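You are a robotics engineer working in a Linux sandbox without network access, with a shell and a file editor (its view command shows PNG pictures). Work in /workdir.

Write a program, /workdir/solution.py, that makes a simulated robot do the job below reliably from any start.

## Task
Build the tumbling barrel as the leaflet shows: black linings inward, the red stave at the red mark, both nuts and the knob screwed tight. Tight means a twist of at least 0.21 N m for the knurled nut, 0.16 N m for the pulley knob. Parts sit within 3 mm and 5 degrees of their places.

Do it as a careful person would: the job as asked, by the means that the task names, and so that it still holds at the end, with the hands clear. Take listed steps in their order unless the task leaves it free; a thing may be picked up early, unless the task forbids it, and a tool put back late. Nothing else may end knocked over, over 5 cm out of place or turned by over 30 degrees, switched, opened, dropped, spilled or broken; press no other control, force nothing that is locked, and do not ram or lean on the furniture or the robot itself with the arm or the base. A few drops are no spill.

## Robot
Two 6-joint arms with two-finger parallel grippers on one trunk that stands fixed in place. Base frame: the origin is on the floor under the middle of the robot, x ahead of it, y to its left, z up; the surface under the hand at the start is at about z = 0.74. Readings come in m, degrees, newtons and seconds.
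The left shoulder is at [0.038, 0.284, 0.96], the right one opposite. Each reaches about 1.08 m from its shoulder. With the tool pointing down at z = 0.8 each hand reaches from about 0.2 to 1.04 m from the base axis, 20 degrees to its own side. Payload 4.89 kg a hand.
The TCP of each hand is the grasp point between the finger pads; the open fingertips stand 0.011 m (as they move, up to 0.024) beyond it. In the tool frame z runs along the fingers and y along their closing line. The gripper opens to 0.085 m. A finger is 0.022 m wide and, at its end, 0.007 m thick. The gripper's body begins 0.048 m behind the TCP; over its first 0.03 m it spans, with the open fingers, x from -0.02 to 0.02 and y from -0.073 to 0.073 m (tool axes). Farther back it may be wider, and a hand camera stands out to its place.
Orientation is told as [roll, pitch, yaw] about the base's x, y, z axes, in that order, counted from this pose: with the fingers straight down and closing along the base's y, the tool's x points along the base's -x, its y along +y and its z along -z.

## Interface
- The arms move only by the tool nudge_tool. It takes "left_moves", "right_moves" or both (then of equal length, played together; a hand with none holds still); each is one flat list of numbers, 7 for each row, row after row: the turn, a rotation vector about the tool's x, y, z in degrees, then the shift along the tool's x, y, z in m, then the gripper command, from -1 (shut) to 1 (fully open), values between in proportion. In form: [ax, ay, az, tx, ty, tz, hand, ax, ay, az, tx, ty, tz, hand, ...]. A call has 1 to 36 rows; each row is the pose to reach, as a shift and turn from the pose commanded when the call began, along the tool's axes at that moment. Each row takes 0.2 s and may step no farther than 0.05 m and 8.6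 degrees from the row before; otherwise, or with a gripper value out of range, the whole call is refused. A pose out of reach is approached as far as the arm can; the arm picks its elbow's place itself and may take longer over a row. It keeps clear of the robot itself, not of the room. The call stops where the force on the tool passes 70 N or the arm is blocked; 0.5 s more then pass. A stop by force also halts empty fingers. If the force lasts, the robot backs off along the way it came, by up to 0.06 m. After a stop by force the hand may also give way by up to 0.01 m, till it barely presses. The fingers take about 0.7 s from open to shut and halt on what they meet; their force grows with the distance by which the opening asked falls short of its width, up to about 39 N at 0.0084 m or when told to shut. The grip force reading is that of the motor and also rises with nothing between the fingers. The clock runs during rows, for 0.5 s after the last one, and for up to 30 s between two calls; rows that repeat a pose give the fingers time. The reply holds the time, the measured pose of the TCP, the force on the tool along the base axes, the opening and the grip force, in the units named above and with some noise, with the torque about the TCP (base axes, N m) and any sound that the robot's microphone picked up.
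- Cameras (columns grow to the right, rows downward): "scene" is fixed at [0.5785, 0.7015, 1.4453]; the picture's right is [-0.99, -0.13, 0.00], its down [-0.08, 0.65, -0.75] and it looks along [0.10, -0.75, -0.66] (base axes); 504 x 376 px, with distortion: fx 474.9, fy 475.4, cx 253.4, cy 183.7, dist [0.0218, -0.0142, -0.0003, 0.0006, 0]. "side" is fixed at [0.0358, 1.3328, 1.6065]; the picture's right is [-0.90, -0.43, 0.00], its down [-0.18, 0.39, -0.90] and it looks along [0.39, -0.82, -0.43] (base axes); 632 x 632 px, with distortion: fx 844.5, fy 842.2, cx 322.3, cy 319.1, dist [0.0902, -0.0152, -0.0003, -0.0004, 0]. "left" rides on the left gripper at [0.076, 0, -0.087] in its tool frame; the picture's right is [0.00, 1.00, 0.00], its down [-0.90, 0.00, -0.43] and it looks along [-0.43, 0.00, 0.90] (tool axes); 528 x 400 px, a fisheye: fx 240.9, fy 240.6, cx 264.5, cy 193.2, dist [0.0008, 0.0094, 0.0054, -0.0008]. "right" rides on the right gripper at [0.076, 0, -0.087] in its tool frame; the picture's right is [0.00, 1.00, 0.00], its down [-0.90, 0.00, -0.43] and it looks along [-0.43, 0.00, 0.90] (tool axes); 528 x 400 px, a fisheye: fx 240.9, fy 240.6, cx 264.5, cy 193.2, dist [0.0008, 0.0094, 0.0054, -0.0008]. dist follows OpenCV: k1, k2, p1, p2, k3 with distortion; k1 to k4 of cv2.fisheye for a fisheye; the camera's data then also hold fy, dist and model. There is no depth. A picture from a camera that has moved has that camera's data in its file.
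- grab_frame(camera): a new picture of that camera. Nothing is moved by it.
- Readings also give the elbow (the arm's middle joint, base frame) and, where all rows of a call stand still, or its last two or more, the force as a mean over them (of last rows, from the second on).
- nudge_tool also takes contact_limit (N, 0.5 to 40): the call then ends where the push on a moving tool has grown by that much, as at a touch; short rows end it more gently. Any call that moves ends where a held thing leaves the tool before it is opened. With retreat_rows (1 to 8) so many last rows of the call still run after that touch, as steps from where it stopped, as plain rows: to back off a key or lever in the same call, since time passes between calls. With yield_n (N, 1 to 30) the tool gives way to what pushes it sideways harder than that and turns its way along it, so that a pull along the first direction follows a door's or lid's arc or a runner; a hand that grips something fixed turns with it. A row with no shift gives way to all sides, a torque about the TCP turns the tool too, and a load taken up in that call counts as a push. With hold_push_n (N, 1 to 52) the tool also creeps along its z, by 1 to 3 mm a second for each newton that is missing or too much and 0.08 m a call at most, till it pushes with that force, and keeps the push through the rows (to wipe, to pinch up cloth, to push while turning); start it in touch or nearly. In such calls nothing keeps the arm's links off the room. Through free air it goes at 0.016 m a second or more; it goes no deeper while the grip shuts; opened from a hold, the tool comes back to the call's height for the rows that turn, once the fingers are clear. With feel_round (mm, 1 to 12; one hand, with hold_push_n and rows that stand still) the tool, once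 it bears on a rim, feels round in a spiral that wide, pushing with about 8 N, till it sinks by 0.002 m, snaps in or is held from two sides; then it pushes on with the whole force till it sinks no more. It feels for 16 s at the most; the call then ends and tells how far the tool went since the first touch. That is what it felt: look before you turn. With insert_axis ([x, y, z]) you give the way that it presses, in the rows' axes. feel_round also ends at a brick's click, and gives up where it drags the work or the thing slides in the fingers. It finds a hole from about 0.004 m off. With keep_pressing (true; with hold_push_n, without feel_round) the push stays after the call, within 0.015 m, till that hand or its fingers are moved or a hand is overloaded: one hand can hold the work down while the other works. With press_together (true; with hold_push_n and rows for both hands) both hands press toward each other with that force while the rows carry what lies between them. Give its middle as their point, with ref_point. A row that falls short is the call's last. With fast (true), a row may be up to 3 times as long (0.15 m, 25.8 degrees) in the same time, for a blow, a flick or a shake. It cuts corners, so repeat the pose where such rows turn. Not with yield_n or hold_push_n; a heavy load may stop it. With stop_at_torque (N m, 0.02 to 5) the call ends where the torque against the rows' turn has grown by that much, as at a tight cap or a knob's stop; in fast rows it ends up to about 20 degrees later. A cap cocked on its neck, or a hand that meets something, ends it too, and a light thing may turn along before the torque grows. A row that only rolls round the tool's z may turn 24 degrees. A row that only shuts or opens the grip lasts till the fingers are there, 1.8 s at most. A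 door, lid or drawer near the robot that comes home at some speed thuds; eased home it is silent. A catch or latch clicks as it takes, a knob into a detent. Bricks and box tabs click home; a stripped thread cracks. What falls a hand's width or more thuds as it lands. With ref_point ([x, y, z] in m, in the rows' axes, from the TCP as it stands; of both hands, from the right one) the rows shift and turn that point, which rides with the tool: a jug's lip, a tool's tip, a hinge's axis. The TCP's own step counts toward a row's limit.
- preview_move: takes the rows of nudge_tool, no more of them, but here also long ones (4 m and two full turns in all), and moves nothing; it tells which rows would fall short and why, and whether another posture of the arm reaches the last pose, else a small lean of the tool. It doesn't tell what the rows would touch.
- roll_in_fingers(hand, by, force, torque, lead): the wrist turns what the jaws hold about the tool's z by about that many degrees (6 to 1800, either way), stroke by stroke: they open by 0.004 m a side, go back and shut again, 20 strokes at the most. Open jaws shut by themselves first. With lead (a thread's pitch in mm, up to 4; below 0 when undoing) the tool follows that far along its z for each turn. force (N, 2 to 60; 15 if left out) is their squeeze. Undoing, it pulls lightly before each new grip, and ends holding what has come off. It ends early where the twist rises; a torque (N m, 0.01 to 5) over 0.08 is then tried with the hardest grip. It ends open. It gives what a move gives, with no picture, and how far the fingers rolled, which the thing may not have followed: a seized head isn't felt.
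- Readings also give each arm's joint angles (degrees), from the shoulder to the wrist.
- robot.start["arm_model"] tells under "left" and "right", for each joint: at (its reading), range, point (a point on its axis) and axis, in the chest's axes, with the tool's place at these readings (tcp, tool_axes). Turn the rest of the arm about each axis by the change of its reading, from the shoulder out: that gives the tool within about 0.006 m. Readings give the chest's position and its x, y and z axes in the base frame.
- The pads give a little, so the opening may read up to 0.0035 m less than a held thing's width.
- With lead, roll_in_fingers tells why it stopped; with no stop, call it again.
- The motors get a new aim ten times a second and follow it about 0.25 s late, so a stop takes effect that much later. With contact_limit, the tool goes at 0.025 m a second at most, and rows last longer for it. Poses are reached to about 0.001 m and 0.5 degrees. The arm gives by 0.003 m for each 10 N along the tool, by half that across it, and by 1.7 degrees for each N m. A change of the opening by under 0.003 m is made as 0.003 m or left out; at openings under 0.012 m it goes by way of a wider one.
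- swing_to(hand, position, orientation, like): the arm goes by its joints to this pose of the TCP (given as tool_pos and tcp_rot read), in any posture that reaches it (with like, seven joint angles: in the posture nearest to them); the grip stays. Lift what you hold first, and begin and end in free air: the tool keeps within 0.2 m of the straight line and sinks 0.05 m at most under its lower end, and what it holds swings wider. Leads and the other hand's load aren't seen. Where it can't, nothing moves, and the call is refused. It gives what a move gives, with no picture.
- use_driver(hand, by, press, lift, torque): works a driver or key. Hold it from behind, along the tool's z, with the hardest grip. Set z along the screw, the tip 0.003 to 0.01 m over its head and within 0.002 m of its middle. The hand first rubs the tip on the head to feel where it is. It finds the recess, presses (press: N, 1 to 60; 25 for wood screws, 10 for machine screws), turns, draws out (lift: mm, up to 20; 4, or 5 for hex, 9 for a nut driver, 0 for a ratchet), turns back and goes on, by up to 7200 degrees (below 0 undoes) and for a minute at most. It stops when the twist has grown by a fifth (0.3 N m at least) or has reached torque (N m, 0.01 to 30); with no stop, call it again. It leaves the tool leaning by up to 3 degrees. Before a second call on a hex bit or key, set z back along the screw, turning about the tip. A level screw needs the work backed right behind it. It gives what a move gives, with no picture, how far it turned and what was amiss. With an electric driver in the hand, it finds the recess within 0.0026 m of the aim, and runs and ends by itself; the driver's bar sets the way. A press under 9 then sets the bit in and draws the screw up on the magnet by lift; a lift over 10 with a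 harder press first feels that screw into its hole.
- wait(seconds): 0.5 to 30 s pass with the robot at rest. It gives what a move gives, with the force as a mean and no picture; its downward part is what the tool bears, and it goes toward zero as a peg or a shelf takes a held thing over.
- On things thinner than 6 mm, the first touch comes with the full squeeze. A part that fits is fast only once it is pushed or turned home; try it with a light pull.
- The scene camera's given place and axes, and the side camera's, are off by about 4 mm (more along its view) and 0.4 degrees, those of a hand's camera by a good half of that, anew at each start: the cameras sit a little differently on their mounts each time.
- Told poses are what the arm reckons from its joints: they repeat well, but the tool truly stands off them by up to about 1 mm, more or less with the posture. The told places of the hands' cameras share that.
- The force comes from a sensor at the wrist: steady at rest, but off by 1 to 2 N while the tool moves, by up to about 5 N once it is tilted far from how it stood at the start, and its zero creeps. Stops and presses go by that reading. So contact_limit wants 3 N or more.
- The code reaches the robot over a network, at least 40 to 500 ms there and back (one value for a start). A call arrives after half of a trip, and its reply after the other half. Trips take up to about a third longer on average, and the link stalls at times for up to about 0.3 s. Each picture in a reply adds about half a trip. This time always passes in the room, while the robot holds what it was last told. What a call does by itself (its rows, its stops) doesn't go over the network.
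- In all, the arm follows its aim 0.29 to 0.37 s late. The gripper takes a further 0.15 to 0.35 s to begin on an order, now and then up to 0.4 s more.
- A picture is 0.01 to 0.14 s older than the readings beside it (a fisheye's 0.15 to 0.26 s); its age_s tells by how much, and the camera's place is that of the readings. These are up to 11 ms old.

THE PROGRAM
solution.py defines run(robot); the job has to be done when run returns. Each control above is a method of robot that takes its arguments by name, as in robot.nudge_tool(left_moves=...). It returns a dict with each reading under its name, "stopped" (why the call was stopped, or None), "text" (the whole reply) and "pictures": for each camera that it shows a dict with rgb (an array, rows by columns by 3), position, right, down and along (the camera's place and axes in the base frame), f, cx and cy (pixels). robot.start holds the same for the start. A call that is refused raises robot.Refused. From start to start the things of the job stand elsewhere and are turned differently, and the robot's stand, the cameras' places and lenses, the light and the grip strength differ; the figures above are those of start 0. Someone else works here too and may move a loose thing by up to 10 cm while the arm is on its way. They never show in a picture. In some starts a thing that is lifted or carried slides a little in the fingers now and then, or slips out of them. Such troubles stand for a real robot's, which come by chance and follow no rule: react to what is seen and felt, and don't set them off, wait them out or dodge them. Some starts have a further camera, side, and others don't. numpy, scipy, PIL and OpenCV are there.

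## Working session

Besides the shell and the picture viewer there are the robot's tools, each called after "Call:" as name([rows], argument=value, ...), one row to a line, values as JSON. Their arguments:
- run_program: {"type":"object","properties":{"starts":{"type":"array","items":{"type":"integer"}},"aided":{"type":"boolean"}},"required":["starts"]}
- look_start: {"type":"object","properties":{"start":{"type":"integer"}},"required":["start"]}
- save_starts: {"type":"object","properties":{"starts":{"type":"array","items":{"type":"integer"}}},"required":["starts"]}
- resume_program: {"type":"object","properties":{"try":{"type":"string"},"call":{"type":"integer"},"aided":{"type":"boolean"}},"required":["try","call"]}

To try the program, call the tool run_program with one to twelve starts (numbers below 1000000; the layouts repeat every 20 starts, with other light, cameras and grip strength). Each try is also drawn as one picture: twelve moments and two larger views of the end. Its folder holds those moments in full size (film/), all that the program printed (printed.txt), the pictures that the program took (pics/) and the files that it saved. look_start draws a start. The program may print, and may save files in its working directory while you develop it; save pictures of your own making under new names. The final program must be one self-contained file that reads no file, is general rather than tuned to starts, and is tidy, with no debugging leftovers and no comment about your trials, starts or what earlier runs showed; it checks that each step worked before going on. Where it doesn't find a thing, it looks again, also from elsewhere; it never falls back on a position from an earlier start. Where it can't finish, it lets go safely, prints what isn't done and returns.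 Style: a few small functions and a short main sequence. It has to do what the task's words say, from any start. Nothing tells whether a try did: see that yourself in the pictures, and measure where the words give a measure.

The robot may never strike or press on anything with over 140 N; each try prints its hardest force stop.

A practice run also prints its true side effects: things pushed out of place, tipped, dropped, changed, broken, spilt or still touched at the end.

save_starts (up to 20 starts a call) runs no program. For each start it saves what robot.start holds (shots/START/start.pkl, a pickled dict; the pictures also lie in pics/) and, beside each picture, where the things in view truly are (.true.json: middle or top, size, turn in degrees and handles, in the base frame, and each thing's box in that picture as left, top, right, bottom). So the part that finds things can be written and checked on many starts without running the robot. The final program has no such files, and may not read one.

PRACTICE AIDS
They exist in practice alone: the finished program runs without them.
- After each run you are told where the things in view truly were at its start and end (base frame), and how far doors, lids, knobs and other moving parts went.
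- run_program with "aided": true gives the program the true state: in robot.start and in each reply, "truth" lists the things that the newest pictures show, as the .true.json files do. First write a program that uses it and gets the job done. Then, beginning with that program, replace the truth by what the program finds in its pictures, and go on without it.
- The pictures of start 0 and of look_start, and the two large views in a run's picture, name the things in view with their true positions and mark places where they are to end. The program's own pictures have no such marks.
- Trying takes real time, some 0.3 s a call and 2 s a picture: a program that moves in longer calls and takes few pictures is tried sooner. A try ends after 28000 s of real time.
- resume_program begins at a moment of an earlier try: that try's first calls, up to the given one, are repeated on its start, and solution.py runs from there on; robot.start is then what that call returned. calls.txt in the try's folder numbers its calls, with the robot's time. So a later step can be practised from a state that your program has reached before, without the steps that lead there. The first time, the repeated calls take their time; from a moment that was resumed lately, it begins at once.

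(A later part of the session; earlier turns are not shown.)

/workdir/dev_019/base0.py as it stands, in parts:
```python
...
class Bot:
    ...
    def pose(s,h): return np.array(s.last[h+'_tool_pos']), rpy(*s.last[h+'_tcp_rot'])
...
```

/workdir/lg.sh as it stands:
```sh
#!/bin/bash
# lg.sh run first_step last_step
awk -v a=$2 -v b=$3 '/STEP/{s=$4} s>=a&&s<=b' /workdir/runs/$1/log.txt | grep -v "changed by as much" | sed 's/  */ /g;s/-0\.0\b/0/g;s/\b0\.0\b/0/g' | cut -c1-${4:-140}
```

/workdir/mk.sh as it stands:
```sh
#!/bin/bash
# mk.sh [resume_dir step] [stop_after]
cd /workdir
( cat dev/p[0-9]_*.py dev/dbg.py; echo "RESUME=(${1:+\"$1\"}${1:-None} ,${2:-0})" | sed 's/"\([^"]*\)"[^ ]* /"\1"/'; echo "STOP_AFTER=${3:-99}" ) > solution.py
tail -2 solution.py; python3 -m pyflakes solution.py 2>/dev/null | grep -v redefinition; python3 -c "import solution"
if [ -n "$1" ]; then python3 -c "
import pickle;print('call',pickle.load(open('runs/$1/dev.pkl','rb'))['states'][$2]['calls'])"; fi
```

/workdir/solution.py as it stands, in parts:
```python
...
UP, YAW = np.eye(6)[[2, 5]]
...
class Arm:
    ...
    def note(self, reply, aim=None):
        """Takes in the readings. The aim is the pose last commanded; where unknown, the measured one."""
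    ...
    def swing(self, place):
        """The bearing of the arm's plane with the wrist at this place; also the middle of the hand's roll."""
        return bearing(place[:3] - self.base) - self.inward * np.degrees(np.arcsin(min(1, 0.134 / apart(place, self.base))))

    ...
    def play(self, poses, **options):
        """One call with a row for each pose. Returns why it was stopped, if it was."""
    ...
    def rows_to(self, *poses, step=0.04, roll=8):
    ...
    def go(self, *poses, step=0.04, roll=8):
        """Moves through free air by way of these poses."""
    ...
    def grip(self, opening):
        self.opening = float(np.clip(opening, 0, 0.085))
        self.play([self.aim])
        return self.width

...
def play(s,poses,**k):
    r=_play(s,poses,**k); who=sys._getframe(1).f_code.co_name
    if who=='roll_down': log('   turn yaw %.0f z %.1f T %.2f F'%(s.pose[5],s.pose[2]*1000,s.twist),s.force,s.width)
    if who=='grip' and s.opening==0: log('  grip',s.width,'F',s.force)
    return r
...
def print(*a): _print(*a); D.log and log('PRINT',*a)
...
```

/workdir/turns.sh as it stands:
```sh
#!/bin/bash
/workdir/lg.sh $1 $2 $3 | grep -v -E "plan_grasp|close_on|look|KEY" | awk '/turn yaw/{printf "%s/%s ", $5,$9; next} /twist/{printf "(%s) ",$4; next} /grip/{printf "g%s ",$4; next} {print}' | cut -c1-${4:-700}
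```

Call:
run_program(starts=[3,6,8], aided=true)

```text
start 3: the program ran to its end; ended at 1516 s after 854 calls; force stops 0; side effects: none; picture: runs/020_start3/film.png
truly, at the start (base frame, m): barrel foot middle [0.736, -0.005, 0.824], turned -82.0 degrees; barrel stave middle [0.701, 0.29, 0.806], turned 83.0 degrees; barrel stave middle [0.751, 0.284, 0.806], turned 83.0 degrees; barrel stave middle [0.801, 0.278, 0.806], turned 83.0 degrees; barrel stave middle [0.85, 0.271, 0.806], turned 83.0 degrees; red hatch stave middle [0.692, 0.211, 0.806], turned 83.0 degrees; barrel stave middle [0.741, 0.204, 0.806], turned 83.0 degrees; barrel stave middle [0.791, 0.198, 0.806], turned 83.0 degrees; barrel stave middle [0.84, 0.192, 0.806], turned 83.0 degrees; lifter bar middle [0.744, 0.35, 0.8], turned -97.0 degrees; lifter bar middle [0.824, 0.34, 0.8], turned -97.0 degrees; barrel top plate middle [0.759, -0.259, 0.776], turned -164.0 degrees; nylon spacer middle [0.549, -0.161, 0.744], turned -51.0 degrees; nylon spacer middle [0.569, 0.108, 0.744], turned 99.0 degrees; belt pulley middle [0.642, -0.476, 0.748], turned -113.0 degrees; knurled nut middle [0.535, -0.229, 0.746], turned 163.0 degrees
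truly, at the end (base frame, m): barrel foot middle [0.723, -0.001, 0.824], turned -82.0 degrees; barrel stave middle [0.691, 0.053, 0.812], turned 30.0 degrees; barrel stave middle [0.662, 0.015, 0.812], turned 76.0 degrees; barrel stave middle [0.755, -0.055, 0.812], turned -150.0 degrees; barrel stave middle [0.784, -0.017, 0.812], turned -104.0 degrees; red hatch stave middle [0.669, -0.033, 0.812], turned 121.0 degrees; barrel stave middle [0.778, 0.03, 0.812], turned -59.0 degrees; barrel stave middle [0.707, -0.063, 0.812], turned 165.0 degrees; barrel stave middle [0.739, 0.059, 0.812], turned -15.0 degrees; lifter bar middle [0.718, 0.028, 0.806], turned -82.0 degrees; lifter bar middle [0.727, -0.031, 0.806], turned -82.0 degrees; barrel top plate middle [0.723, -0.001, 0.9], turned -83.0 degrees; nylon spacer middle [0.734, -0.086, 0.886], turned -69.0 degrees; nylon spacer middle [0.711, 0.084, 0.886], turned 83.0 degrees; belt pulley middle [0.723, -0.001, 0.914], turned 3.0 degrees; knurled nut middle [0.735, -0.085, 0.897], turned -117.0 degrees
Trouble with a lifter bar: the lifter bar has slid in the fingers.
Trouble with the spacer: the fingers missed the spacer.
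The barrel is built.
calls 854 t 1516.2 views 76

start 6: the program ran to its end; ended at 605 s after 240 calls; force stops 0; side effects: none; picture: runs/020_start6/film.png
truly, at the start (base frame, m): barrel foot middle [0.709, -0.002, 0.824], turned 80.0 degrees; barrel stave middle [0.628, 0.302, 0.806], turned 75.0 degrees; barrel stave middle [0.677, 0.289, 0.806], turned 75.0 degrees; barrel stave middle [0.725, 0.276, 0.806], turned 75.0 degrees; barrel stave middle [0.774, 0.264, 0.806], turned 75.0 degrees; red hatch stave middle [0.608, 0.224, 0.806], turned 75.0 degrees; barrel stave middle [0.657, 0.212, 0.806], turned 75.0 degrees; barrel stave middle [0.705, 0.199, 0.806], turned 75.0 degrees; barrel stave middle [0.753, 0.186, 0.806], turned 75.0 degrees; lifter bar middle [0.679, 0.356, 0.8], turned -105.0 degrees; lifter bar middle [0.756, 0.335, 0.8], turned -105.0 degrees; barrel top plate middle [0.727, -0.248, 0.776], turned -87.0 degrees; nylon spacer middle [0.526, 0.182, 0.744], turned -13.0 degrees; nylon spacer middle [0.543, -0.07, 0.744], turned 156.0 degrees; belt pulley middle [0.796, -0.495, 0.748], turned -101.0 degrees; knurled nut middle [0.577, -0.347, 0.746], turned -91.0 degrees
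truly, at the end (base frame, m): barrel foot middle [0.709, -0.002, 0.824], turned 80.0 degrees; barrel stave middle [0.628, 0.302, 0.806], turned 75.0 degrees; barrel stave middle [0.677, 0.289, 0.806], turned 75.0 degrees; barrel stave middle [0.725, 0.276, 0.806], turned 75.0 degrees; barrel stave middle [0.774, 0.264, 0.806], turned 75.0 degrees; red hatch stave middle [0.608, 0.224, 0.806], turned 75.0 degrees; barrel stave middle [0.657, 0.212, 0.806], turned 75.0 degrees; barrel stave middle [0.705, 0.199, 0.806], turned 75.0 degrees; barrel stave middle [0.753, 0.186, 0.806], turned 75.0 degrees; lifter bar middle [0.84, 0.122, 0.794], turned -10.0 degrees; lifter bar middle [0.756, 0.335, 0.8], turned -105.0 degrees; barrel top plate middle [0.727, -0.248, 0.776], turned -87.0 degrees; nylon spacer middle [0.526, 0.182, 0.744], turned -13.0 degrees; nylon spacer middle [0.543, -0.07, 0.744], turned 156.0 degrees; belt pulley middle [0.796, -0.495, 0.748], turned -101.0 degrees; knurled nut middle [0.577, -0.347, 0.746], turned -91.0 degrees
Trouble with a lifter bar: the lifter bar does not go home.
Trouble with a lifter bar: the lifter bar does not go home.
Trouble with a lifter bar: the lifter bar does not go home.
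Trouble with a lifter bar: the lifter bar does not go home.
Trouble with a lifter bar: the lifter bar does not go home.
Trouble with a lifter bar: the lifter bar does not go home.
Not done: a lifter bar, a lifter bar, a stave, a stave, a stave, a stave, a stave, a stave, a stave, a stave, clearing the left hand, the top plate, the spacer, the spacer, the nut, the nut, tightening the nut, tightening the nut, tightening the nut, tightening the nut, tightening the nut, the pulley, the knob, tightening the knob, clearing the right hand.
calls 240 t 604.5 views 41

start 8: the program ran to its end; ended at 1279 s after 725 calls; force stops 0; side effects: none; picture: runs/020_start8/film.png
truly, at the start (base frame, m): barrel foot middle [0.779, -0.106, 0.824], turned -86.0 degrees; barrel stave middle [0.743, 0.187, 0.806], turned 71.0 degrees; barrel stave middle [0.79, 0.171, 0.806], turned 71.0 degrees; barrel stave middle [0.838, 0.154, 0.806], turned 71.0 degrees; barrel stave middle [0.885, 0.138, 0.806], turned 71.0 degrees; red hatch stave middle [0.717, 0.111, 0.806], turned 71.0 degrees; barrel stave middle [0.764, 0.095, 0.806], turned 71.0 degrees; barrel stave middle [0.812, 0.079, 0.806], turned 71.0 degrees; barrel stave middle [0.859, 0.062, 0.806], turned 71.0 degrees; lifter bar middle [0.797, 0.237, 0.8], turned -109.0 degrees; lifter bar middle [0.873, 0.211, 0.8], turned -109.0 degrees; barrel top plate middle [0.822, -0.334, 0.776], turned -92.0 degrees; nylon spacer middle [0.613, 0.074, 0.744], turned -21.0 degrees; nylon spacer middle [0.556, -0.188, 0.744], turned 106.0 degrees; belt pulley middle [0.679, -0.528, 0.748], turned -140.0 degrees; knurled nut middle [0.607, -0.366, 0.746], turned 126.0 degrees
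truly, at the end (base frame, m): barrel foot middle [0.68, -0.062, 0.824], turned -85.0 degrees; barrel stave middle [0.652, -0.005, 0.812], turned 27.0 degrees; barrel stave middle [0.62, -0.043, 0.812], turned 72.0 degrees; barrel stave middle [0.699, -0.002, 0.812], turned -18.0 degrees; barrel stave middle [0.741, -0.08, 0.812], turned -108.0 degrees; red hatch stave middle [0.624, -0.091, 0.812], turned 117.0 degrees; barrel stave middle [0.708, -0.118, 0.812], turned -153.0 degrees; barrel stave middle [0.661, -0.122, 0.812], turned 162.0 degrees; barrel stave middle [0.735, -0.032, 0.812], turned -63.0 degrees; lifter bar middle [0.678, -0.032, 0.806], turned -85.0 degrees; lifter bar middle [0.683, -0.092, 0.806], turned -85.0 degrees; barrel top plate middle [0.68, -0.062, 0.9], turned -86.0 degrees; nylon spacer middle [0.686, -0.147, 0.886], turned 34.0 degrees; nylon spacer middle [0.673, 0.023, 0.886], turned 114.0 degrees; belt pulley middle [0.68, -0.062, 0.914], turned -90.0 degrees; knurled nut middle [0.674, 0.023, 0.897], turned -144.0 degrees
The barrel is built.
calls 725 t 1279.3 views 68
```

```bash
cd /workdir && ./lg.sh 020_start6 0 3 150 | head -48
```

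```text
0 0 STEP 0 finding the parts
3 3 look 0 overview [599.5 220.2 1059.4|0 0 0] 
6 7 look 1 overview [840.2 200.3 1060.3|0 0 0] 
10 15 look 2 overview [549.8 -329.9 1060.0|0 0 0] 
13 19 look 3 overview [839.7 -329.9 1059.9|0 0 0] 
16 24 look 4 overview [799.6 -50.0 1060.2|0 0 0] 
19 28 look 5 overview [549.6 -0.2 1059.9|0 0 0] 
19 28 search find_large m0.32 d [3.0 -7.8 0|0 0 86.2] at [728.0 -252.8 740.0|0 0 86.2]
19 28 search find_large m0.81 d [-4.2 0.8 0|0 0 213.7] at [708.3 -4.2 740.0|0 0 213.7]
19 28 search find_large m0.12 d [-1.2 -15.3 0|0 0 252.2] at [773.8 224.7 740.0|0 0 252.2]
19 28 search find_large m0.58 d [-39.9 -40.7 0|0 0 345.6] at [690.1 246.8 740.0|0 0 345.6]
19 28 search find_large m0.20 d [-17.1 55.2 0|0 0 270.7] at [752.9 535.2 740.0|0 0 270.7]
19 28 search find_large m0.76 d [1.9 -2.5 0|0 0 92.6] at [726.9 -250.0 740.0|0 0 92.6]
19 28 search find_large m0.38 d [-1.4 4.3 0|0 0 80.0] at [708.6 -0.7 740.0|0 0 80.0]
19 28 search find_large m0.19 d [-9.4 -8.9 0|0 0 69.9] at [778.1 228.6 740.0|0 0 69.9]
19 28 loose top plate[ 727. -250.] nut[ 575. -350.] spacer[525. 185.] nut[ 723. -450.] spacer[540. -70.] pulley[ 795. -495.] knob[ 793. -413.]
19 28 STEP 1 bringing the foot within reach
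22 37 look 6 measure_barrel [726.2 -28.5 940.1|0 -0.1 -52.3] 
25 42 look 7 measure_barrel [657.6 -36.8 1019.8|0.1 -0.1 32.7] 
28 47 look 8 measure_barrel [694.6 22.5 940.0|-0.2 0.2 117.7] 
28 47 fit measure_barrel m0.80 d [1.0 2.0 0|0 0 1.3] cam [-0.4 0 -4.7|-0.3 -0.2 -0.1] at [709.3 -2.2 740.0|0 0 215.0]
28 47 STEP 2 finding the staves
32 58 look 9 measure_barrel [695.3 -28.5 939.7|0.2 -0.2 -118.1] 
35 64 look 10 measure_barrel [659.0 30.7 1019.9|0 -0.2 -33.1] 
38 69 look 11 measure_barrel [728.3 21.5 940.0|0.2 0 51.8] 
38 69 fit measure_barrel m0.81 d [0.4 0.3 0|0 0 -0.1] cam [0.3 -1.4 0.2|0.1 -0.3 0.1] at [709.7 -2.0 740.0|0 0 214.9]
41 73 look 12 measure_rack [740.4 247.4 1019.9|-0.3 -0.2 0.1] 
41 73 fit measure_rack m0.57 d [1.4 -2.2 0|0 0 0] 
44 77 look 13 read_staves [594.8 269.5 1019.7|0 0.1 -14.5] 
44 77 read_staves -> None
44 77 staves [(-75, -40, 0), (25, -40, 0), (-25, -40, 0), (25, 40, 0), (75, 40, 0), (75, -40, 0), (-75, 40, 0), (-25, 40, 0)]
44 77 STEP 3 a lifter bar
47 83 look 14 draw_post [679.1 356.2 915.9|-0.1 0.1 -104.4] 
47 83 fit draw_post m0.66 d [-0.6 -0.2 0|0 0 -0.2] 
49 87 feel close_on [0.7 0 -0.2|-0.1 0.1 0] F [0.5 0.4 0. ] w 0.0337
50 88 grip 0.0118 F [0.6 0.3 0.5]
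54 96 look 15 line_up [734.4 15.7 1040.1|-0.1 0.1 34.6] held truth off [-0.1 0.5 -0.1] tilt 0
54 96 fit has_slid m1.00 d [1.1 0 0|0 0 0] 
54 96 fit barrel_has_moved m0.83 d [-0.2 0.2 0|0 0 0.1] 
56 104 feel set_post [0.7 0.5 0.5|-0.1 0 -0.3] F [1. 0.2 0.4] w 0.0118
58 107 feel press_home [0.6 0.4 22.1|-0.1 0.1 -0.3] F [0.9 0.3 1.1] w 0.0118
59 108 feel press_home [0 0 22.1|0 0 0] F [0.5 0.3 0.9] w 0.0118
60 110 feel press_home [0 0 22.1|0 0 0] F [0.5 0.3 0.8] w 0.0118
62 129 feel press_home [0.6 0.7 21.4|0.2 -0.1 0.4] F [ 0.5 -0.4 1.1] w 0.0118
64 148 feel press_home [-0.7 -0.1 21.3|0.1 0.1 0] F [ 0.2 -0.1 1.1] w 0.0118
64 148 PRINT Trouble with a lifter bar: the lifter bar does not go home.
67 153 free_spot -> [0.8429 0.1231 0.74 ]
72 159 look 16 measure_post [842.9 123.2 920.2|0.1 0.1 34.9] held truth off [-0. -0.3 0.8] tilt 0
```

```bash
cd /workdir && python3 moves.py 018_start2 019_start0 020_start3 020_start8; ./lg.sh 020_start3 3 3 130 | head -22;  for s in 3 8; do ./turns.sh 020_start$s 17 26 600 | grep -v -E "TEXT" ; done
```

```text
018_start2
  barrel top plate moved [ 38. -59.   0.] yaw -1.0 between views 38 and 39 14 the top plate pick_up
019_start0
  spacer new place [0.581 0.114 0.744] view 10 1 bringing the foot within reach measure_barrel
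  barrel foot moved [-64.  34.   0.] yaw 0.0 between views 13 and 14 1 bringing the foot within reach measure_barrel
  spacer new place [0.632 0.16  0.744] view 49 16 a spacer measure_barrel
  knurled nut moved [0. 6. 0.] yaw 8.0 between views 68 and 69 18 a nut measure_barrel
  knurled nut moved [ 0. -5.  0.] yaw 0.0 between views 76 and 77 18 a nut measure_barrel
020_start3
  barrel foot moved [-13.   3.   0.] yaw 0.0 between views 9 and 10 1 bringing the foot within reach measure_barrel
  spacer new place [ 0.553 -0.101  0.744] view 49 15 the spacer measure_barrel
  belt pulley moved [ 1. 91.  0.] yaw 61.0 between views 69 and 70 24 the pulley pick_up
020_start8
  barrel foot moved [-99.  44.   0.] yaw 0.0 between views 9 and 10 1 bringing the foot within reach measure_barrel
  spacer new place [0.603 0.104 0.744] view 46 16 the spacer pick_up
75 132 STEP 3 a lifter bar
78 138 look 18 draw_post [744.0 349.5 915.8|-0.1 0.1 -97.0] 
78 138 fit draw_post m0.66 d [-0.1 0.4 0|0 0 0] 
80 142 feel close_on [0.1 -0.4 -0.1|-0.1 0.1 -0.1] F [-0.5 -1. 0.4] w 0.0344
81 144 grip 0.012 F [-0.6 -0.8 0.7]
85 151 look 19 line_up [718.0 27.4 1040.3|0.1 0.2 -81.5] held truth off [-0.5 0.3 -0.3] tilt 0
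85 151 fit has_slid m0.83 d [4.7 0 0|0 0 0] 
85 151 PRINT Trouble with a lifter bar: the lifter bar has slid in the fingers.
88 156 free_spot -> [0.5381 0.0178 0.74 ]
93 163 look 20 measure_post [538.8 18.0 920.3|0 -0.1 -81.5] held truth off [-1. 0.2 0.7] tilt 0
93 163 fit measure_post m1.00 d [-0.3 0 0.3|0 0 0] 
98 170 look 21 measure_barrel [741.6 33.1 1049.8|0.1 0.2 -117.5] held truth off [-0.7 0.1 -0.1] tilt 0
103 178 look 22 measure_barrel [688.6 19.3 1049.9|-0.1 0.1 -32.5] held truth off [-0.6 0.4 -0.2] tilt 0
106 183 look 23 measure_barrel [698.1 -33.9 1050.3|0.1 0.2 52.5] held truth off [ 0.1 -0.2 -0.6] tilt 0
106 183 fit measure_barrel m0.94 d [0 0.1 0|0 0 0.1] 
106 183 recover -> None
109 189 look 24 line_up [718.1 27.1 1040.0|-0.1 0.1 -81.4] held truth off [-0.7 0.1 -0.3] tilt 0
109 189 fit barrel_has_moved m0.99 d [-0.1 -0.6 0|0 0 0.2] 
111 197 feel set_post [-0.3 -0.4 0.2|-0.1 0.1 0.1] F [-0.1 -0.3 0.2] w 0.012
113 202 feel press_home [0 -0.5 4.2|0 0.1 0.1] F [-0.3 -0.6 0.6] w 0.012
386 732 STEP 17 the nut
391 739 search sight m0.75 d [0.5 0.9 0|0 0 0] at [560.5 -356.6 740.0|0 0 0]
g0.0275 398 756 fit has_slid m0.66 d [0.4 0 0|0 0 0] 
398 756 fit barrel_has_moved m0.62 d [-0.3 0.2 0|0 0 0.5] 
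403 764 feel press_home [-0.1 -0.1 4.5|0 0 0.1] F [-0.7 -0.4 0.7] w 0.0275
-127/0.02 g0.0273 -127/0.01 g0.0279 -127/0.03 g0.0275 -127/0.03 g0.0273 -127/0.02 g0.0279 -71/0.03 433 832 STEP 18 the nut
438 841 search sight m0.85 d [-0.3 -1.5 0|0 0 0] at [534.7 -229.0 740.0|0 0 0]
g0.0279 447 859 fit has_slid m0.73 d [0.6 0 0|0 0 0] 
447 859 fit barrel_has_moved m0.57 d [-0.5 0.3 0|0 0 -0.7] 
450 864 feel press_home [-0.3 -0.2 12.4|0.1 0.4 0.1] F [-1.7 -1.1 0.5] w 0.0279
451 866 feel press_home [-0.4 -0.2 4.3|0 -0.1 0] F [-0.5 -0.9 0.8] w 0.0279
-139/0.02 g0.0275 -139/0.04 g0.0273 -139/0.03 g0.0279 -139/0.05 g0.0275 -138/0.05 g0.0269 -86/0.02 487 942 STEP 19 tightening the nut
491 953 fit barrel_has_moved m0.65 d [-0.3 0.1 0|0 0 0.6] 
494 958 feel screw_home [0.1 -0.4 0|0.1 0 -0.1] F [-0.8 -0.6 0.2] w 0.0403
g0.0273 171/0.03 159/0.04 147/0.03 135/0.03 123/0.05 111/0.04 99/0.04 87/0.05 75/0.04 63/0.03 51/0.04 39/0.04 27/0.04 15/0.06 11/0.05 -1/0.03 -13/0.03 -25/0.04 -37/0.05 -49/0.03 -61/0.02 -73/0.04 -85/0.05 -97/0.03 -109/0.03 -121/0.04 g0.0273 171/0.05 159/0.04 147/0.05 135/0.05 124/0.23 120/0.29 535 1012 STEP 20 tightening the nut
538 1016 fit barrel_has_moved m0.72 d [-0.7 0.4 0|0 0 -0.5] 
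541 1022 feel screw_home [-0.2 -0.6 0.3|0 0.2 0] F [-0.5 -0.8 -0.1] w 0.0416
g0.0279 159/0.04 147/0.04 135/0.04 123/0.03 111/0.04 99/0.05 87/0.04 75/0.03 63/0.04 51/0.04 39/0.04 27/0.03 15/0.03 3/0.03 -9/0.04 -21/0.03 -33/0.04 -45/0.02 -57/0.04 -69/0.04 -81/0.04 -93/0.04 -105/0.04 -117/0.07 -129/0.02 g0.0279 159/0.08 155/0.06 143/0.05 131/0.08 127/0.09 123/0.07 111/0.11 107/0.10 103/0.09 99/0.11 95/0.11 91/0.08 87/0.11 83/0.13 79/0.11 75/0.10 71/0.11 67/0.13 593 1089 STEP 21 tightening the nut
596 1095 fit barrel_has_moved m0.59 d [-0.8 -0.1 0|0 0 -0.3] 
599 1100 feel screw_home [0.3 -0.5 0.1|-0.1 0 -0.3] F [-0.5 -0.1 0.4] w 0.042
g0.0273 172/0.15 160/0.15 147/0.14 136/0.19 124/0.21 120/0.20 108/0.31 104/0.27 100/0.27 96/0.31 612 1117 STEP 22 tightening the nut
617 1124 fit barrel_has_moved m0.71 d [-0.7 0.3 0|0 0 -0.2] 
622 1132 feel screw_home [0.2 -0.6 -0.5|0 0.1 -0.2] F [-0.6 -0.8 0.2] w 0.0416
g0.0273 159/0.28 155/0.26 151/0.26 148/0.27 144/0.29 140/0.32 136/0.37 632 1144 STEP 23 tightening the nut
635 1148 fit barrel_has_moved m0.73 d [-0.6 -0.1 0|0 0 -0.2] 
638 1154 feel screw_home [0.8 -0.3 -0.2|-0.1 -0.1 -0.3] F [-0.4 -0.5 0.4] w 0.0416
g0.0275 172/0.17 159/0.09 148/0.23 144/0.19 140/0.15 127/0.18 116/0.23 112/0.17 99/0.03 88/0.21 84/0.19 80/0.16 67/0.01 56/0.21 52/0.17 39/0.08 28/0.23 24/0.21 19/0.19 15/0.13 4/0.20 -0/0.32 -4/0.19 -8/0.19 -12/0.18 -25/0.04 -36/0.25 -40/0.21 -44/0.14 -57/0.03 -68/0.22 -72/0.21 -76/0.15 -88/0.04 -100/0.21 -104/0.18 -117/0.05 g0.0275 172/0.23 168/0.19 163/0.17 151/0.06 139/0.24 135/0.19 131/0.17 120/0.03 108/0.22 104/0.19 100/0.14 87/0.19 84/0.27 80/0.21 76/0.22 72/0.17 59/0.05 48/0.24 44/0.22 40/0.15 27/0.03 15/0.24 12/0.16 -1/0.08 -12/0.27 -16/0.21 -20/0.18 -33/0.04 -44/0.25 -48/0.20 -52/0.19
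723 1261 search sight m0.83 d [-0.5 0.4 0|0 0 68.2] at [642.0 -474.6 740.0|0 0 68.2]
g0.0561 727 1269 free_spot -> [ 0.6419 -0.3843 0.74 ]
729 1278 feel set_aside [0.4 -0.3 3.9|0 0 -0.1] F [ 0.4 -0.4 1.3] w 0.0561
734 1285 search sight m0.94 d [0.3 0 0|0 0 89.7] at [642.7 -384.6 740.0|0 0 217.8]
g0.0561 741 1299 fit has_slid m0.36 d [0.9 0 0|0 0 0] 
741 1299 fit barrel_has_moved m0.80 d [-0.4 -0.1 0|0 0 -0.8] 
744 1306 feel press_home [-0.1 0.2 16.2|0.2 0.1 0] F [-1. -0.2 -0.2] w 0.0561
745 1307 feel press_home [-0.4 -0.2 15.8|0 0 0] F [-0.5 -0.3 -1.3] w 0.0561
746 1310 feel press_home [0.1 -0.1 3.8|-0.1 -0.1 0] F [-0.8 -0.6 -0.2] w 0.0561
748 1313 STEP 25 the knob
753 1321 search sight m0.91 d [0 -0.4 0|0 0 0] at [805.0 -432.9 740.0|0 0 0]
g0.034 757 1329 free_spot -> [ 0.8056 -0.3833 0.74 ]
759 1337 feel set_aside [-0.3 0.2 3.7|-0.2 -0.2 -0.1] F [-0.5 -0.2 1.5] w 0.034
764 1344 search sight m0.75 d [-0.4 -1.7 0|0 0 0] at [805.0 -384.9 740.0|0 0 15.0]
g0.0336 771 1360 fit has_slid m0.40 d [-0.1 0 0|0 0 0] 
771 1360 fit barrel_has_moved m0.62 d [0 -0.2 0|0 0 -0.5] 
774 1366 feel press_home [0 0.2 3.9|0.1 0.2 0] F [1.4 2.6 0.6] w 0.0332
-133/0.03 g0.0336 -132/0.03 g0.034 -133/0.02 g0.0332 -132/0.01 g0.0336 -133/0.02 g0.034 -76/0.03 808 1444 STEP 26 tightening the knob
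811 1453 fit barrel_has_moved m0.73 d [-0.6 -0.3 0|0 0 -0.8] 
814 1459 feel screw_home [0 0.8 0.2|-0.3 0.1 0] F [-0.1 -0.9 -0.5] w 0.0481
g0.0328 166/0.03 154/0.02 142/0.03 130/0.02 117/0.04 106/0.02 93/0.02 82/0.04 70/0.04 58/0.03 45/0.03 34/0.03 22/0.03 10/0.03 -2/0.02 -14/0.03 -26/0.02 -38/0.04 -50/0.03 -63/0.03 -74/0.01 -87/0.02 -98/-0.02 -110/0.03 -122/0.04 g0.0328 166/0.03 154/0.03 142/0.09 130/0.30 126/0.38 
328 613 STEP 17 the nut
333 620 search sight m0.82 d [4.8 -1.4 0|0 0 0] at [607.3 -366.4 740.0|0 0 0]
g0.0273 342 637 fit has_slid m0.72 d [0.6 0 0|0 0 0] 
342 637 fit barrel_has_moved m0.64 d [1.1 -0.7 0|0 0 1.5] 
355 661 fit measure_barrel m0.72 d [0.6 -0.2 0|0 0 0.2] 
361 672 feel press_home [-0.6 -0.3 4.3|0 0 -0.1] F [-1. -0.4 0. ] w 0.0273
-129/0.02 g0.0275 -129/0.03 g0.0279 -129/0.00 g0.0273 -130/0.02 g0.0275 -129/0.01 g0.0279 -76/-0.02 391 738 STEP 18 the nut
394 743 search sight m0.78 d [3.9 -1.5 0|0 0 0] at [663.9 -416.5 740.0|0 0 0]
g0.0268 401 759 fit has_slid m0.75 d [0.5 0 0|0 0 0] 
401 759 fit barrel_has_moved m0.61 d [-1.8 0.3 0|0 0 -0.1] 
414 782 fit measure_barrel m0.66 d [-0.3 -0.2 0|0 0 0.2] 
418 790 feel press_home [-0.3 0.1 12.5|-0.1 -0.3 -0.1] F [-0.8 -0.5 0.2] w 0.0268
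419 792 feel press_home [-0.1 0 12.4|0 0 0] F [-0.7 -0.1 0.6] w 0.0268
420 794 feel press_home [-0.3 -0.2 4.4|0.1 0.3 0] F [-0.6 0.7 -0.2] w 0.0268
-143/0.01 g0.0279 -143/0.01 g0.0275 -143/-0.01 g0.0273 -143/0.02 g0.0279 -143/0.03 g0.0279 -86/0.01 450 861 STEP 19 tightening the nut
456 874 fit barrel_has_moved m0.44 d [-0.4 -1.0 0|0 0 0.2] 
459 879 feel screw_home [-0.1 -0.2 0|-0.2 -0.2 0.1] F [-0.1 -0.2 -0.6] w 0.042
g0.0275 169/0.03 157/0.02 145/0.03 133/0.01 121/0.02 109/0.00 97/-0.02 85/0.00 73/0.02 61/0.00 49/0.03 37/0.01 25/0.00 13/0.01 1/0.02 -11/0.03 -23/0.01 -35/0.01 -47/-0.01 -59/0.01 -71/0.03 -83/0.01 -95/0.02 -107/0.02 -119/0.02 g0.0273 169/0.01 157/0.03 145/0.02 133/0.02 121/0.03 109/0.03 97/0.03 85/0.18 82/0.38 502 933 STEP 20 tightening the nut
505 938 fit barrel_has_moved m0.60 d [-1.4 -0.2 0|0 0 -0.5] 
508 943 feel screw_home [0.6 0.2 0.5|0.2 0.1 -0.1] F [-0.1 0.4 0.5] w 0.0416
g0.0273 156/0.03 144/0.03 131/0.02 119/0.01 107/0.01 96/0.00 84/-0.01 72/0.01 60/-0.01 47/0.00 36/0.02 24/0.01 11/0.01 -0/-0.01 -12/0.02 -24/0.01 -36/0.01 -48/0.02 -60/0.02 -73/0.00 -84/0.02 -96/0.02 -108/0.03 -120/0.02 -132/0.04 g0.0273 155/0.05 143/0.05 131/0.05 119/0.07 107/0.05 95/0.09 91/0.12 87/0.09 83/0.09 79/0.08 75/0.09 71/0.11 68/0.09 63/0.11 59/0.12 557 1000 STEP 21 tightening the nut
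562 1008 fit barrel_has_moved m0.66 d [0.5 -0.1 0|0 0 0.3] 
565 1014 feel screw_home [0.5 0 0.8|-0.1 0.1 0.1] F [-0.9 0.2 -0.1] w 0.0405
g0.0275 169/0.13 157/0.15 145/0.20 133/0.22 129/0.21 125/0.21 122/0.23 117/0.30 113/0.27 109/0.35 578 1028 STEP 22 tightening the nut
583 1035 fit barrel_has_moved m0.64 d [-0.2 -0.1 0|0 0 0.1] 
586 1040 feel screw_home [0.1 0.2 -0.8|0.1 0.1 0.1] F [-0.9 -0.1 -0.2] w 0.0416
g0.0279 156/0.19 144/0.17 132/0.26 128/0.34 124/0.30 594 1050 STEP 23 tightening the nut
599 1056 fit barrel_has_moved m0.56 d [0.4 -0.5 0|0 0 0.2] 
602 1061 feel screw_home [0.4 0 -0.5|0 -0.1 0.2] F [-0.5 0.1 0.7] w 0.0416
g0.0275 170/0.36 165/0.28 607 1068 STEP 24 the pulley
612 1078 search sight m0.85 d [3.4 -3.5 0|0 0 41.6] at [678.4 -528.5 740.0|0 0 41.6]
g0.0561 619 1092 fit has_slid m0.32 d [-0.1 0 0|0 0 0] 
619 1092 fit barrel_has_moved m0.76 d [-0.4 0.3 0|0 0 -0.3] 
624 1101 feel press_home [0.1 0 16.3|0 -0.1 0.1] F [-1.3 -0.1 -0.7] w 0.0561
625 1102 feel press_home [-0.1 -0.1 16.0|0 0 0] F [-0.7 -0.6 -1.5] w 0.0561
626 1105 feel press_home [-0.2 0 3.7|0 0 0] F [-0.7 -0.4 0. ] w 0.0561
628 1108 STEP 25 the knob
633 1116 search sight m0.91 d [5.1 -2.8 0|0 0 0] at [825.1 -482.8 740.0|0 0 0]
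g0.0328 642 1134 fit has_slid m0.48 d [0.1 0 0|0 0 0] 
642 1134 fit barrel_has_moved m0.67 d [0.5 -0.1 0|0 0 0.1] 
647 1141 feel press_home [0 -0.1 3.8|0.1 0.2 -0.1] F [ 0. 0.3 -0.7] w 0.0328
-136/0.02 g0.0341 -136/0.02 g0.0337 -136/0.03 g0.0332 -136/0.01 g0.0341 -136/0.00 g0.0337 -80/0.03 677 1210 STEP 26 tightening the knob
680 1219 fit barrel_has_moved m0.71 d [-0.1 -0.5 0|0 0 0.1] 
683 1224 feel screw_home [-0.2 -0.4 0|-0.1 0.1 0.1] F [-0.5 -0.6 0.3] w 0.0475
g0.0337 162/0.02 150/0.02 138/0.02 126/0.04 114/0.03 102/0.04 90/0.03 78/0.04 66/0.02 54/0.03 42/0.04 31/0.04 18/0.04 6/0.03 -6/0.03 -18/0.04 -29/0.01 -42/0.03 -54/0.03 -66/0.04 -78/0.03 -90/0.03 -102/0.02 -114/0.02 -126/0.02 g0.0337 162/0.02 150/0.02 139/0.10 127/0.21 123/0.29 119/0.16 107/0.45 
```

```bash
cd /workdir && ./mk.sh 020_start3 23 23 && cat >> solution.py <<'E'
def tighten(arm, part, twist):
    for tq,step in ((.25,3),(.3,3),(.35,3),(.4,3),(.45,3),(.3,1.5),(.35,1.5),(.4,1.5),(.3,6),(.4,6)):
        arm.grip(part.width+.009); arm.go(arm.aim+(arm.swing(arm.aim)+100+np.random.rand()*30-arm.aim[5])*YAW,roll=23.5); w=arm.grip(0)
        a=arm.aim; s=arm.play(arm.rows_to(a-54*YAW,roll=step),stop_at_torque=tq)
        print(tq,step,'w',w,'turned %.0f'%(a[5]-arm.pose[5]),'T',arm.twist,s and s[:90])
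    for tq in (.3,.4):
        r=arm.robot.roll_in_fingers(hand=arm.side,by=90,torque=tq,lead=1.25); arm.note(r); print([l for l in r['text'].split('\n') if ':' not in l[:32] or 'roll' in l or 'stop' in l])
E
```

```text
RESUME=("020_start3",23)
STOP_AFTER=23
call 632
```

Call:
resume_program(try="020_start3", call=632)

```text
start 3: the program ran to its end; ended at 1276 s after 53 calls; force stops 0; side effects: none; picture: runs/021_start3/film.png
truly, at the start (base frame, m): barrel foot middle [0.736, -0.005, 0.824], turned -82.0 degrees; barrel stave middle [0.701, 0.29, 0.806], turned 83.0 degrees; barrel stave middle [0.751, 0.284, 0.806], turned 83.0 degrees; barrel stave middle [0.801, 0.278, 0.806], turned 83.0 degrees; barrel stave middle [0.85, 0.271, 0.806], turned 83.0 degrees; red hatch stave middle [0.692, 0.211, 0.806], turned 83.0 degrees; barrel stave middle [0.741, 0.204, 0.806], turned 83.0 degrees; barrel stave middle [0.791, 0.198, 0.806], turned 83.0 degrees; barrel stave middle [0.84, 0.192, 0.806], turned 83.0 degrees; lifter bar middle [0.744, 0.35, 0.8], turned -97.0 degrees; lifter bar middle [0.824, 0.34, 0.8], turned -97.0 degrees; barrel top plate middle [0.759, -0.259, 0.776], turned -164.0 degrees; nylon spacer middle [0.549, -0.161, 0.744], turned -51.0 degrees; nylon spacer middle [0.569, 0.108, 0.744], turned 99.0 degrees; belt pulley middle [0.642, -0.476, 0.748], turned -113.0 degrees; knurled nut middle [0.535, -0.229, 0.746], turned 163.0 degrees
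truly, at the end (base frame, m): barrel foot middle [0.722, -0.002, 0.824], turned -81.0 degrees; barrel stave middle [0.689, 0.052, 0.812], turned 31.0 degrees; barrel stave middle [0.661, 0.014, 0.812], turned 76.0 degrees; barrel stave middle [0.755, -0.055, 0.812], turned -149.0 degrees; barrel stave middle [0.784, -0.017, 0.812], turned -104.0 degrees; red hatch stave middle [0.668, -0.034, 0.812], turned 121.0 degrees; barrel stave middle [0.777, 0.03, 0.812], turned -59.0 degrees; barrel stave middle [0.707, -0.063, 0.812], turned 166.0 degrees; barrel stave middle [0.737, 0.059, 0.812], turned -14.0 degrees; lifter bar middle [0.717, 0.028, 0.806], turned -81.0 degrees; lifter bar middle [0.727, -0.032, 0.806], turned -81.0 degrees; barrel top plate middle [0.722, -0.001, 0.9], turned -82.0 degrees; nylon spacer middle [0.734, -0.086, 0.886], turned -69.0 degrees; nylon spacer middle [0.709, 0.083, 0.886], turned 86.0 degrees; belt pulley middle [0.642, -0.476, 0.748], turned -113.0 degrees; knurled nut middle [0.735, -0.086, 0.897], turned -117.0 degrees
0.25 3 w 0.0273 turned 4 T -0.22 stopped in row 4 (right hand): the torque grew by the amount asked; the commanded pose is 
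0.3 3 w 0.0275 turned 40 T -0.04 stopped in row 15 (right hand): the torque grew by the amount asked; the commanded pose is
0.35 3 w 0.0275 turned 53 T 0.17 None
0.4 3 w 0.0275 turned 53 T 0.2 None
0.45 3 w 0.0275 turned 53 T 0.17 None
0.3 1.5 w 0.0279 turned 20 T -0.23 stopped in row 15 (right hand): the torque grew by the amount asked; the commanded pose is
0.35 1.5 w 0.0275 turned 38 T -0.12 stopped in row 27 (right hand): the torque grew by the amount asked; the commanded pose is
0.4 1.5 w 0.0273 turned 54 T 0.09 None
0.3 6 w 0.0273 turned 6 T -0.03 stopped in row 3 (right hand): the torque grew by the amount asked; the commanded pose is 
0.4 6 w 0.0275 turned 53 T 0.12 None
['fingers rolled: 90.0']
['fingers rolled: 90.0']
dev stop
calls 685 t 1275.6 views 1
```

```bash
cd /workdir && ./lg.sh 020_start8 14 16 130 | grep -v "look.*measure_b"; ./lg.sh 020_start3 15 15 130 | grep -v "look.*\(measure_b\|overview\)"; grep -h "press_home" runs/020_start[38]/log.txt | awk '{print $7}' | cut -d'|' -f1 | tr '\n' ' '; grep -h "has_slid" runs/020_start[38]/log.txt | awk '{print $7}' | tr '\n' ' '
```

```text
251 474 STEP 14 the top plate
264 494 fit measure_barrel m0.72 d [0.8 -0.8 0|0 0 -0.4] 
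264 494 plan_grasp -> [818.3 -333.0 787.6|0 0 -2.4]
269 503 look 41 pick_up [818.7 -333.1 847.2|0.3 0.1 -2.4] 
269 503 search sight m0.89 d [4.1 -1.7 0|0 0 0.2] at [822.4 -334.7 740.0|0 0 87.8]
271 507 feel close_on [-0.3 0.2 -0.5|0.3 0.1 0] F [-0.1 -0.2 0.5] w 0.0524
272 509 grip 0.0297 F [-0.2 -0.8 1.5]
278 518 look 42 line_up [681.0 -61.7 1000.1|0.6 -0.2 3.7] held truth off [-0.2 0.4 -0. ] tilt 0
278 518 fit has_slid m0.59 d [0.4 0 0|0 0 0] 
283 529 feel press_home [0.5 -0.2 4.4|0 -0.3 -0.1] F [-0.3 -0.3 -2.2] w 0.0297
285 532 STEP 15 the spacer
285 532 plan_grasp -> [552.5 -185.0 764.9|0 0 10.0]
288 537 look 43 pick_up [552.3 -184.6 824.9|0.1 0.2 10.0] 
288 537 search sight m0.81 d [4.5 -2.7 0|0 0 0] at [557.0 -187.7 740.0|0 0 0]
290 540 feel close_on [-0.2 -0.1 0.2|0.1 0.2 0] F [ 0.7 -0.8 -0.5] w 0.044
291 543 grip 0.022 F [ 0.7 -0.5 0. ]
295 549 look 44 line_up [674.4 22.6 999.7|0 0.4 24.3] held truth off [-0.3 0.4 0.4] tilt 0
295 549 fit has_slid m0.43 d [-1.9 0 0|0 0 0] 
295 549 fit barrel_has_moved m0.70 d [1.2 -0.1 0|0 0 -0.3] 
298 557 feel press_home [0.3 -0.2 3.8|0 0.2 0.2] F [ 0. -0.9 0.5] w 0.022
300 560 STEP 16 the spacer
300 560 plan_grasp -> [608.9 75.6 767.0|-7.5 -13.0 -30.0]
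303 565 look 45 pick_up [595.3 83.9 825.3|-7.5 -13.1 -30.2] 
303 565 search sight m0.56 d [4.2 -1.8 0|0 0 0] at [614.2 73.2 740.0|0 0 0]
305 568 feel close_on [-0.5 0.9 -0.1|0 -0.1 -0.2] F [-1. 0.4 -0.6] w 0.044
306 571 grip 0.0216 F [-1.2 0.2 -0.9]
307 572 free_spot -> [0.605 0.1027 0.74 ]
309 580 feel set_aside [-0.6 0.8 4.2|0.3 0 0] F [-0.1 0.1 0.6] w 0.0216
311 583 plan_grasp -> [604.4 103.7 764.9|0 0 -20.0]
314 588 look 46 pick_up [604.6 103.6 825.2|-0.1 0 -20.0] 
314 588 search sight m0.62 d [0 -0.2 0|0 0 0] at [604.4 103.5 740.0|0 0 30.2]
316 592 feel close_on [0.8 0.2 -0.1|-0.1 0 0] F [-0.3 -0.4 0. ] w 0.0436
317 594 grip 0.022 F [-0.4 -0.4 0.4]
321 600 look 47 line_up [687.4 -146.0 1000.0|-0.2 0.1 13.9] held truth off [-0.6 0.4 0.9] tilt 0
321 600 fit has_slid m0.43 d [0.6 0 0|0 0 0] 
321 600 fit barrel_has_moved m0.60 d [0.7 -0.4 0|0 0 1.1] 
326 610 feel press_home [0.2 0.2 3.6|-0.1 0.1 0] F [-0.2 -0.7 0.4] w 0.022
315 605 STEP 15 the spacer
315 605 plan_grasp -> [545.0 -162.5 764.9|0 0 20.0]
320 612 look 48 pick_up [545.2 -162.3 824.9|0.1 0.1 20.0] 
320 612 search sight m0.59 d [6.5 3.2 0|0 0 0] at [551.5 -159.3 740.0|0 0 0]
322 616 feel close_on [-0.1 0 0.2|0.1 0.1 0] F [-0.5 -0.6 0.2] w 0.0433
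323 618 grip 0 F [-0.4 -0.5 0. ]
323 618 PRINT Trouble with the spacer: the fingers missed the spacer.
338 644 fit measure_barrel m0.74 d [0.4 0.5 0|0 0 0.6] 
338 644 recover -> None
338 644 plan_grasp -> [565.0 110.0 764.9|0 0 30.0]
341 651 look 52 pick_up [564.5 110.4 824.6|0.1 0.3 29.8] 
341 651 search sight m0.53 d [6.5 -0.2 0|0 0 0] at [571.5 109.8 740.0|0 0 0]
343 655 feel close_on [-1.0 0.7 -0.3|0 0.2 -0.2] F [-0.5 -0.4 0.5] w 0.0437
344 657 grip 0.0216 F [-0.4 -0.4 0.5]
350 665 look 53 line_up [710.2 82.5 1000.2|0.2 0.5 28.4] held truth off [-3.1 -0.4 0.4] tilt 0
350 665 fit barrel_has_moved m0.80 d [-0.2 0.2 0|0 0 -0.1] 
353 671 feel press_home [1.2 0.1 28.4|0.1 0.3 -0.1] F [-0.5 -0.4 0.4] w 0.0216
354 672 feel press_home [-0.5 0 28.6|0.1 -0.3 0] F [ 1.5 -0.4 1.1] w 0.0216
355 674 feel press_home [-0.4 0.2 28.6|0 0.1 0] F [-0.1 -0.7 0.8] w 0.0216
356 679 STOP stopped in row 3 (right hand): it sank and bears again, or is held from two sides; the commanded pose is now the meas
357 681 feel press_home [0 0.1 3.4|0 0 0] F [-1.1 -1.3 6.1] w 0.0216
4.2 18.9 4.4 4.0 4.0 4.2 4.8 4.3 3.6 4.8 3.8 3.9 28.4 28.6 28.6 3.4 3.9 4.5 12.4 4.3 16.2 15.8 3.8 3.9 4.3 18.8 19.6 3.8 4.2 4.1 3.7 3.8 19.2 4.4 4.7 4.9 4.1 4.4 3.8 3.6 4.3 12.5 12.4 4.4 16.3 16.0 3.7 3.8 [4.7 [0.9 [0.4 [0.6 [-0.1 [-1.2 [0.0 [-0.3 [-0.7 [-0.1 [0.0 [0.3 [0.4 [0.6 [0.9 [-0.1 [0.4 [1.3 [-0.7 [1.7 [0.6 [-0.6 [-1.2 [-1.4 [-1.5 [0.7 [0.4 [-1.9 [0.6 [0.6 [0.5 [-0.1 [0.1 
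```

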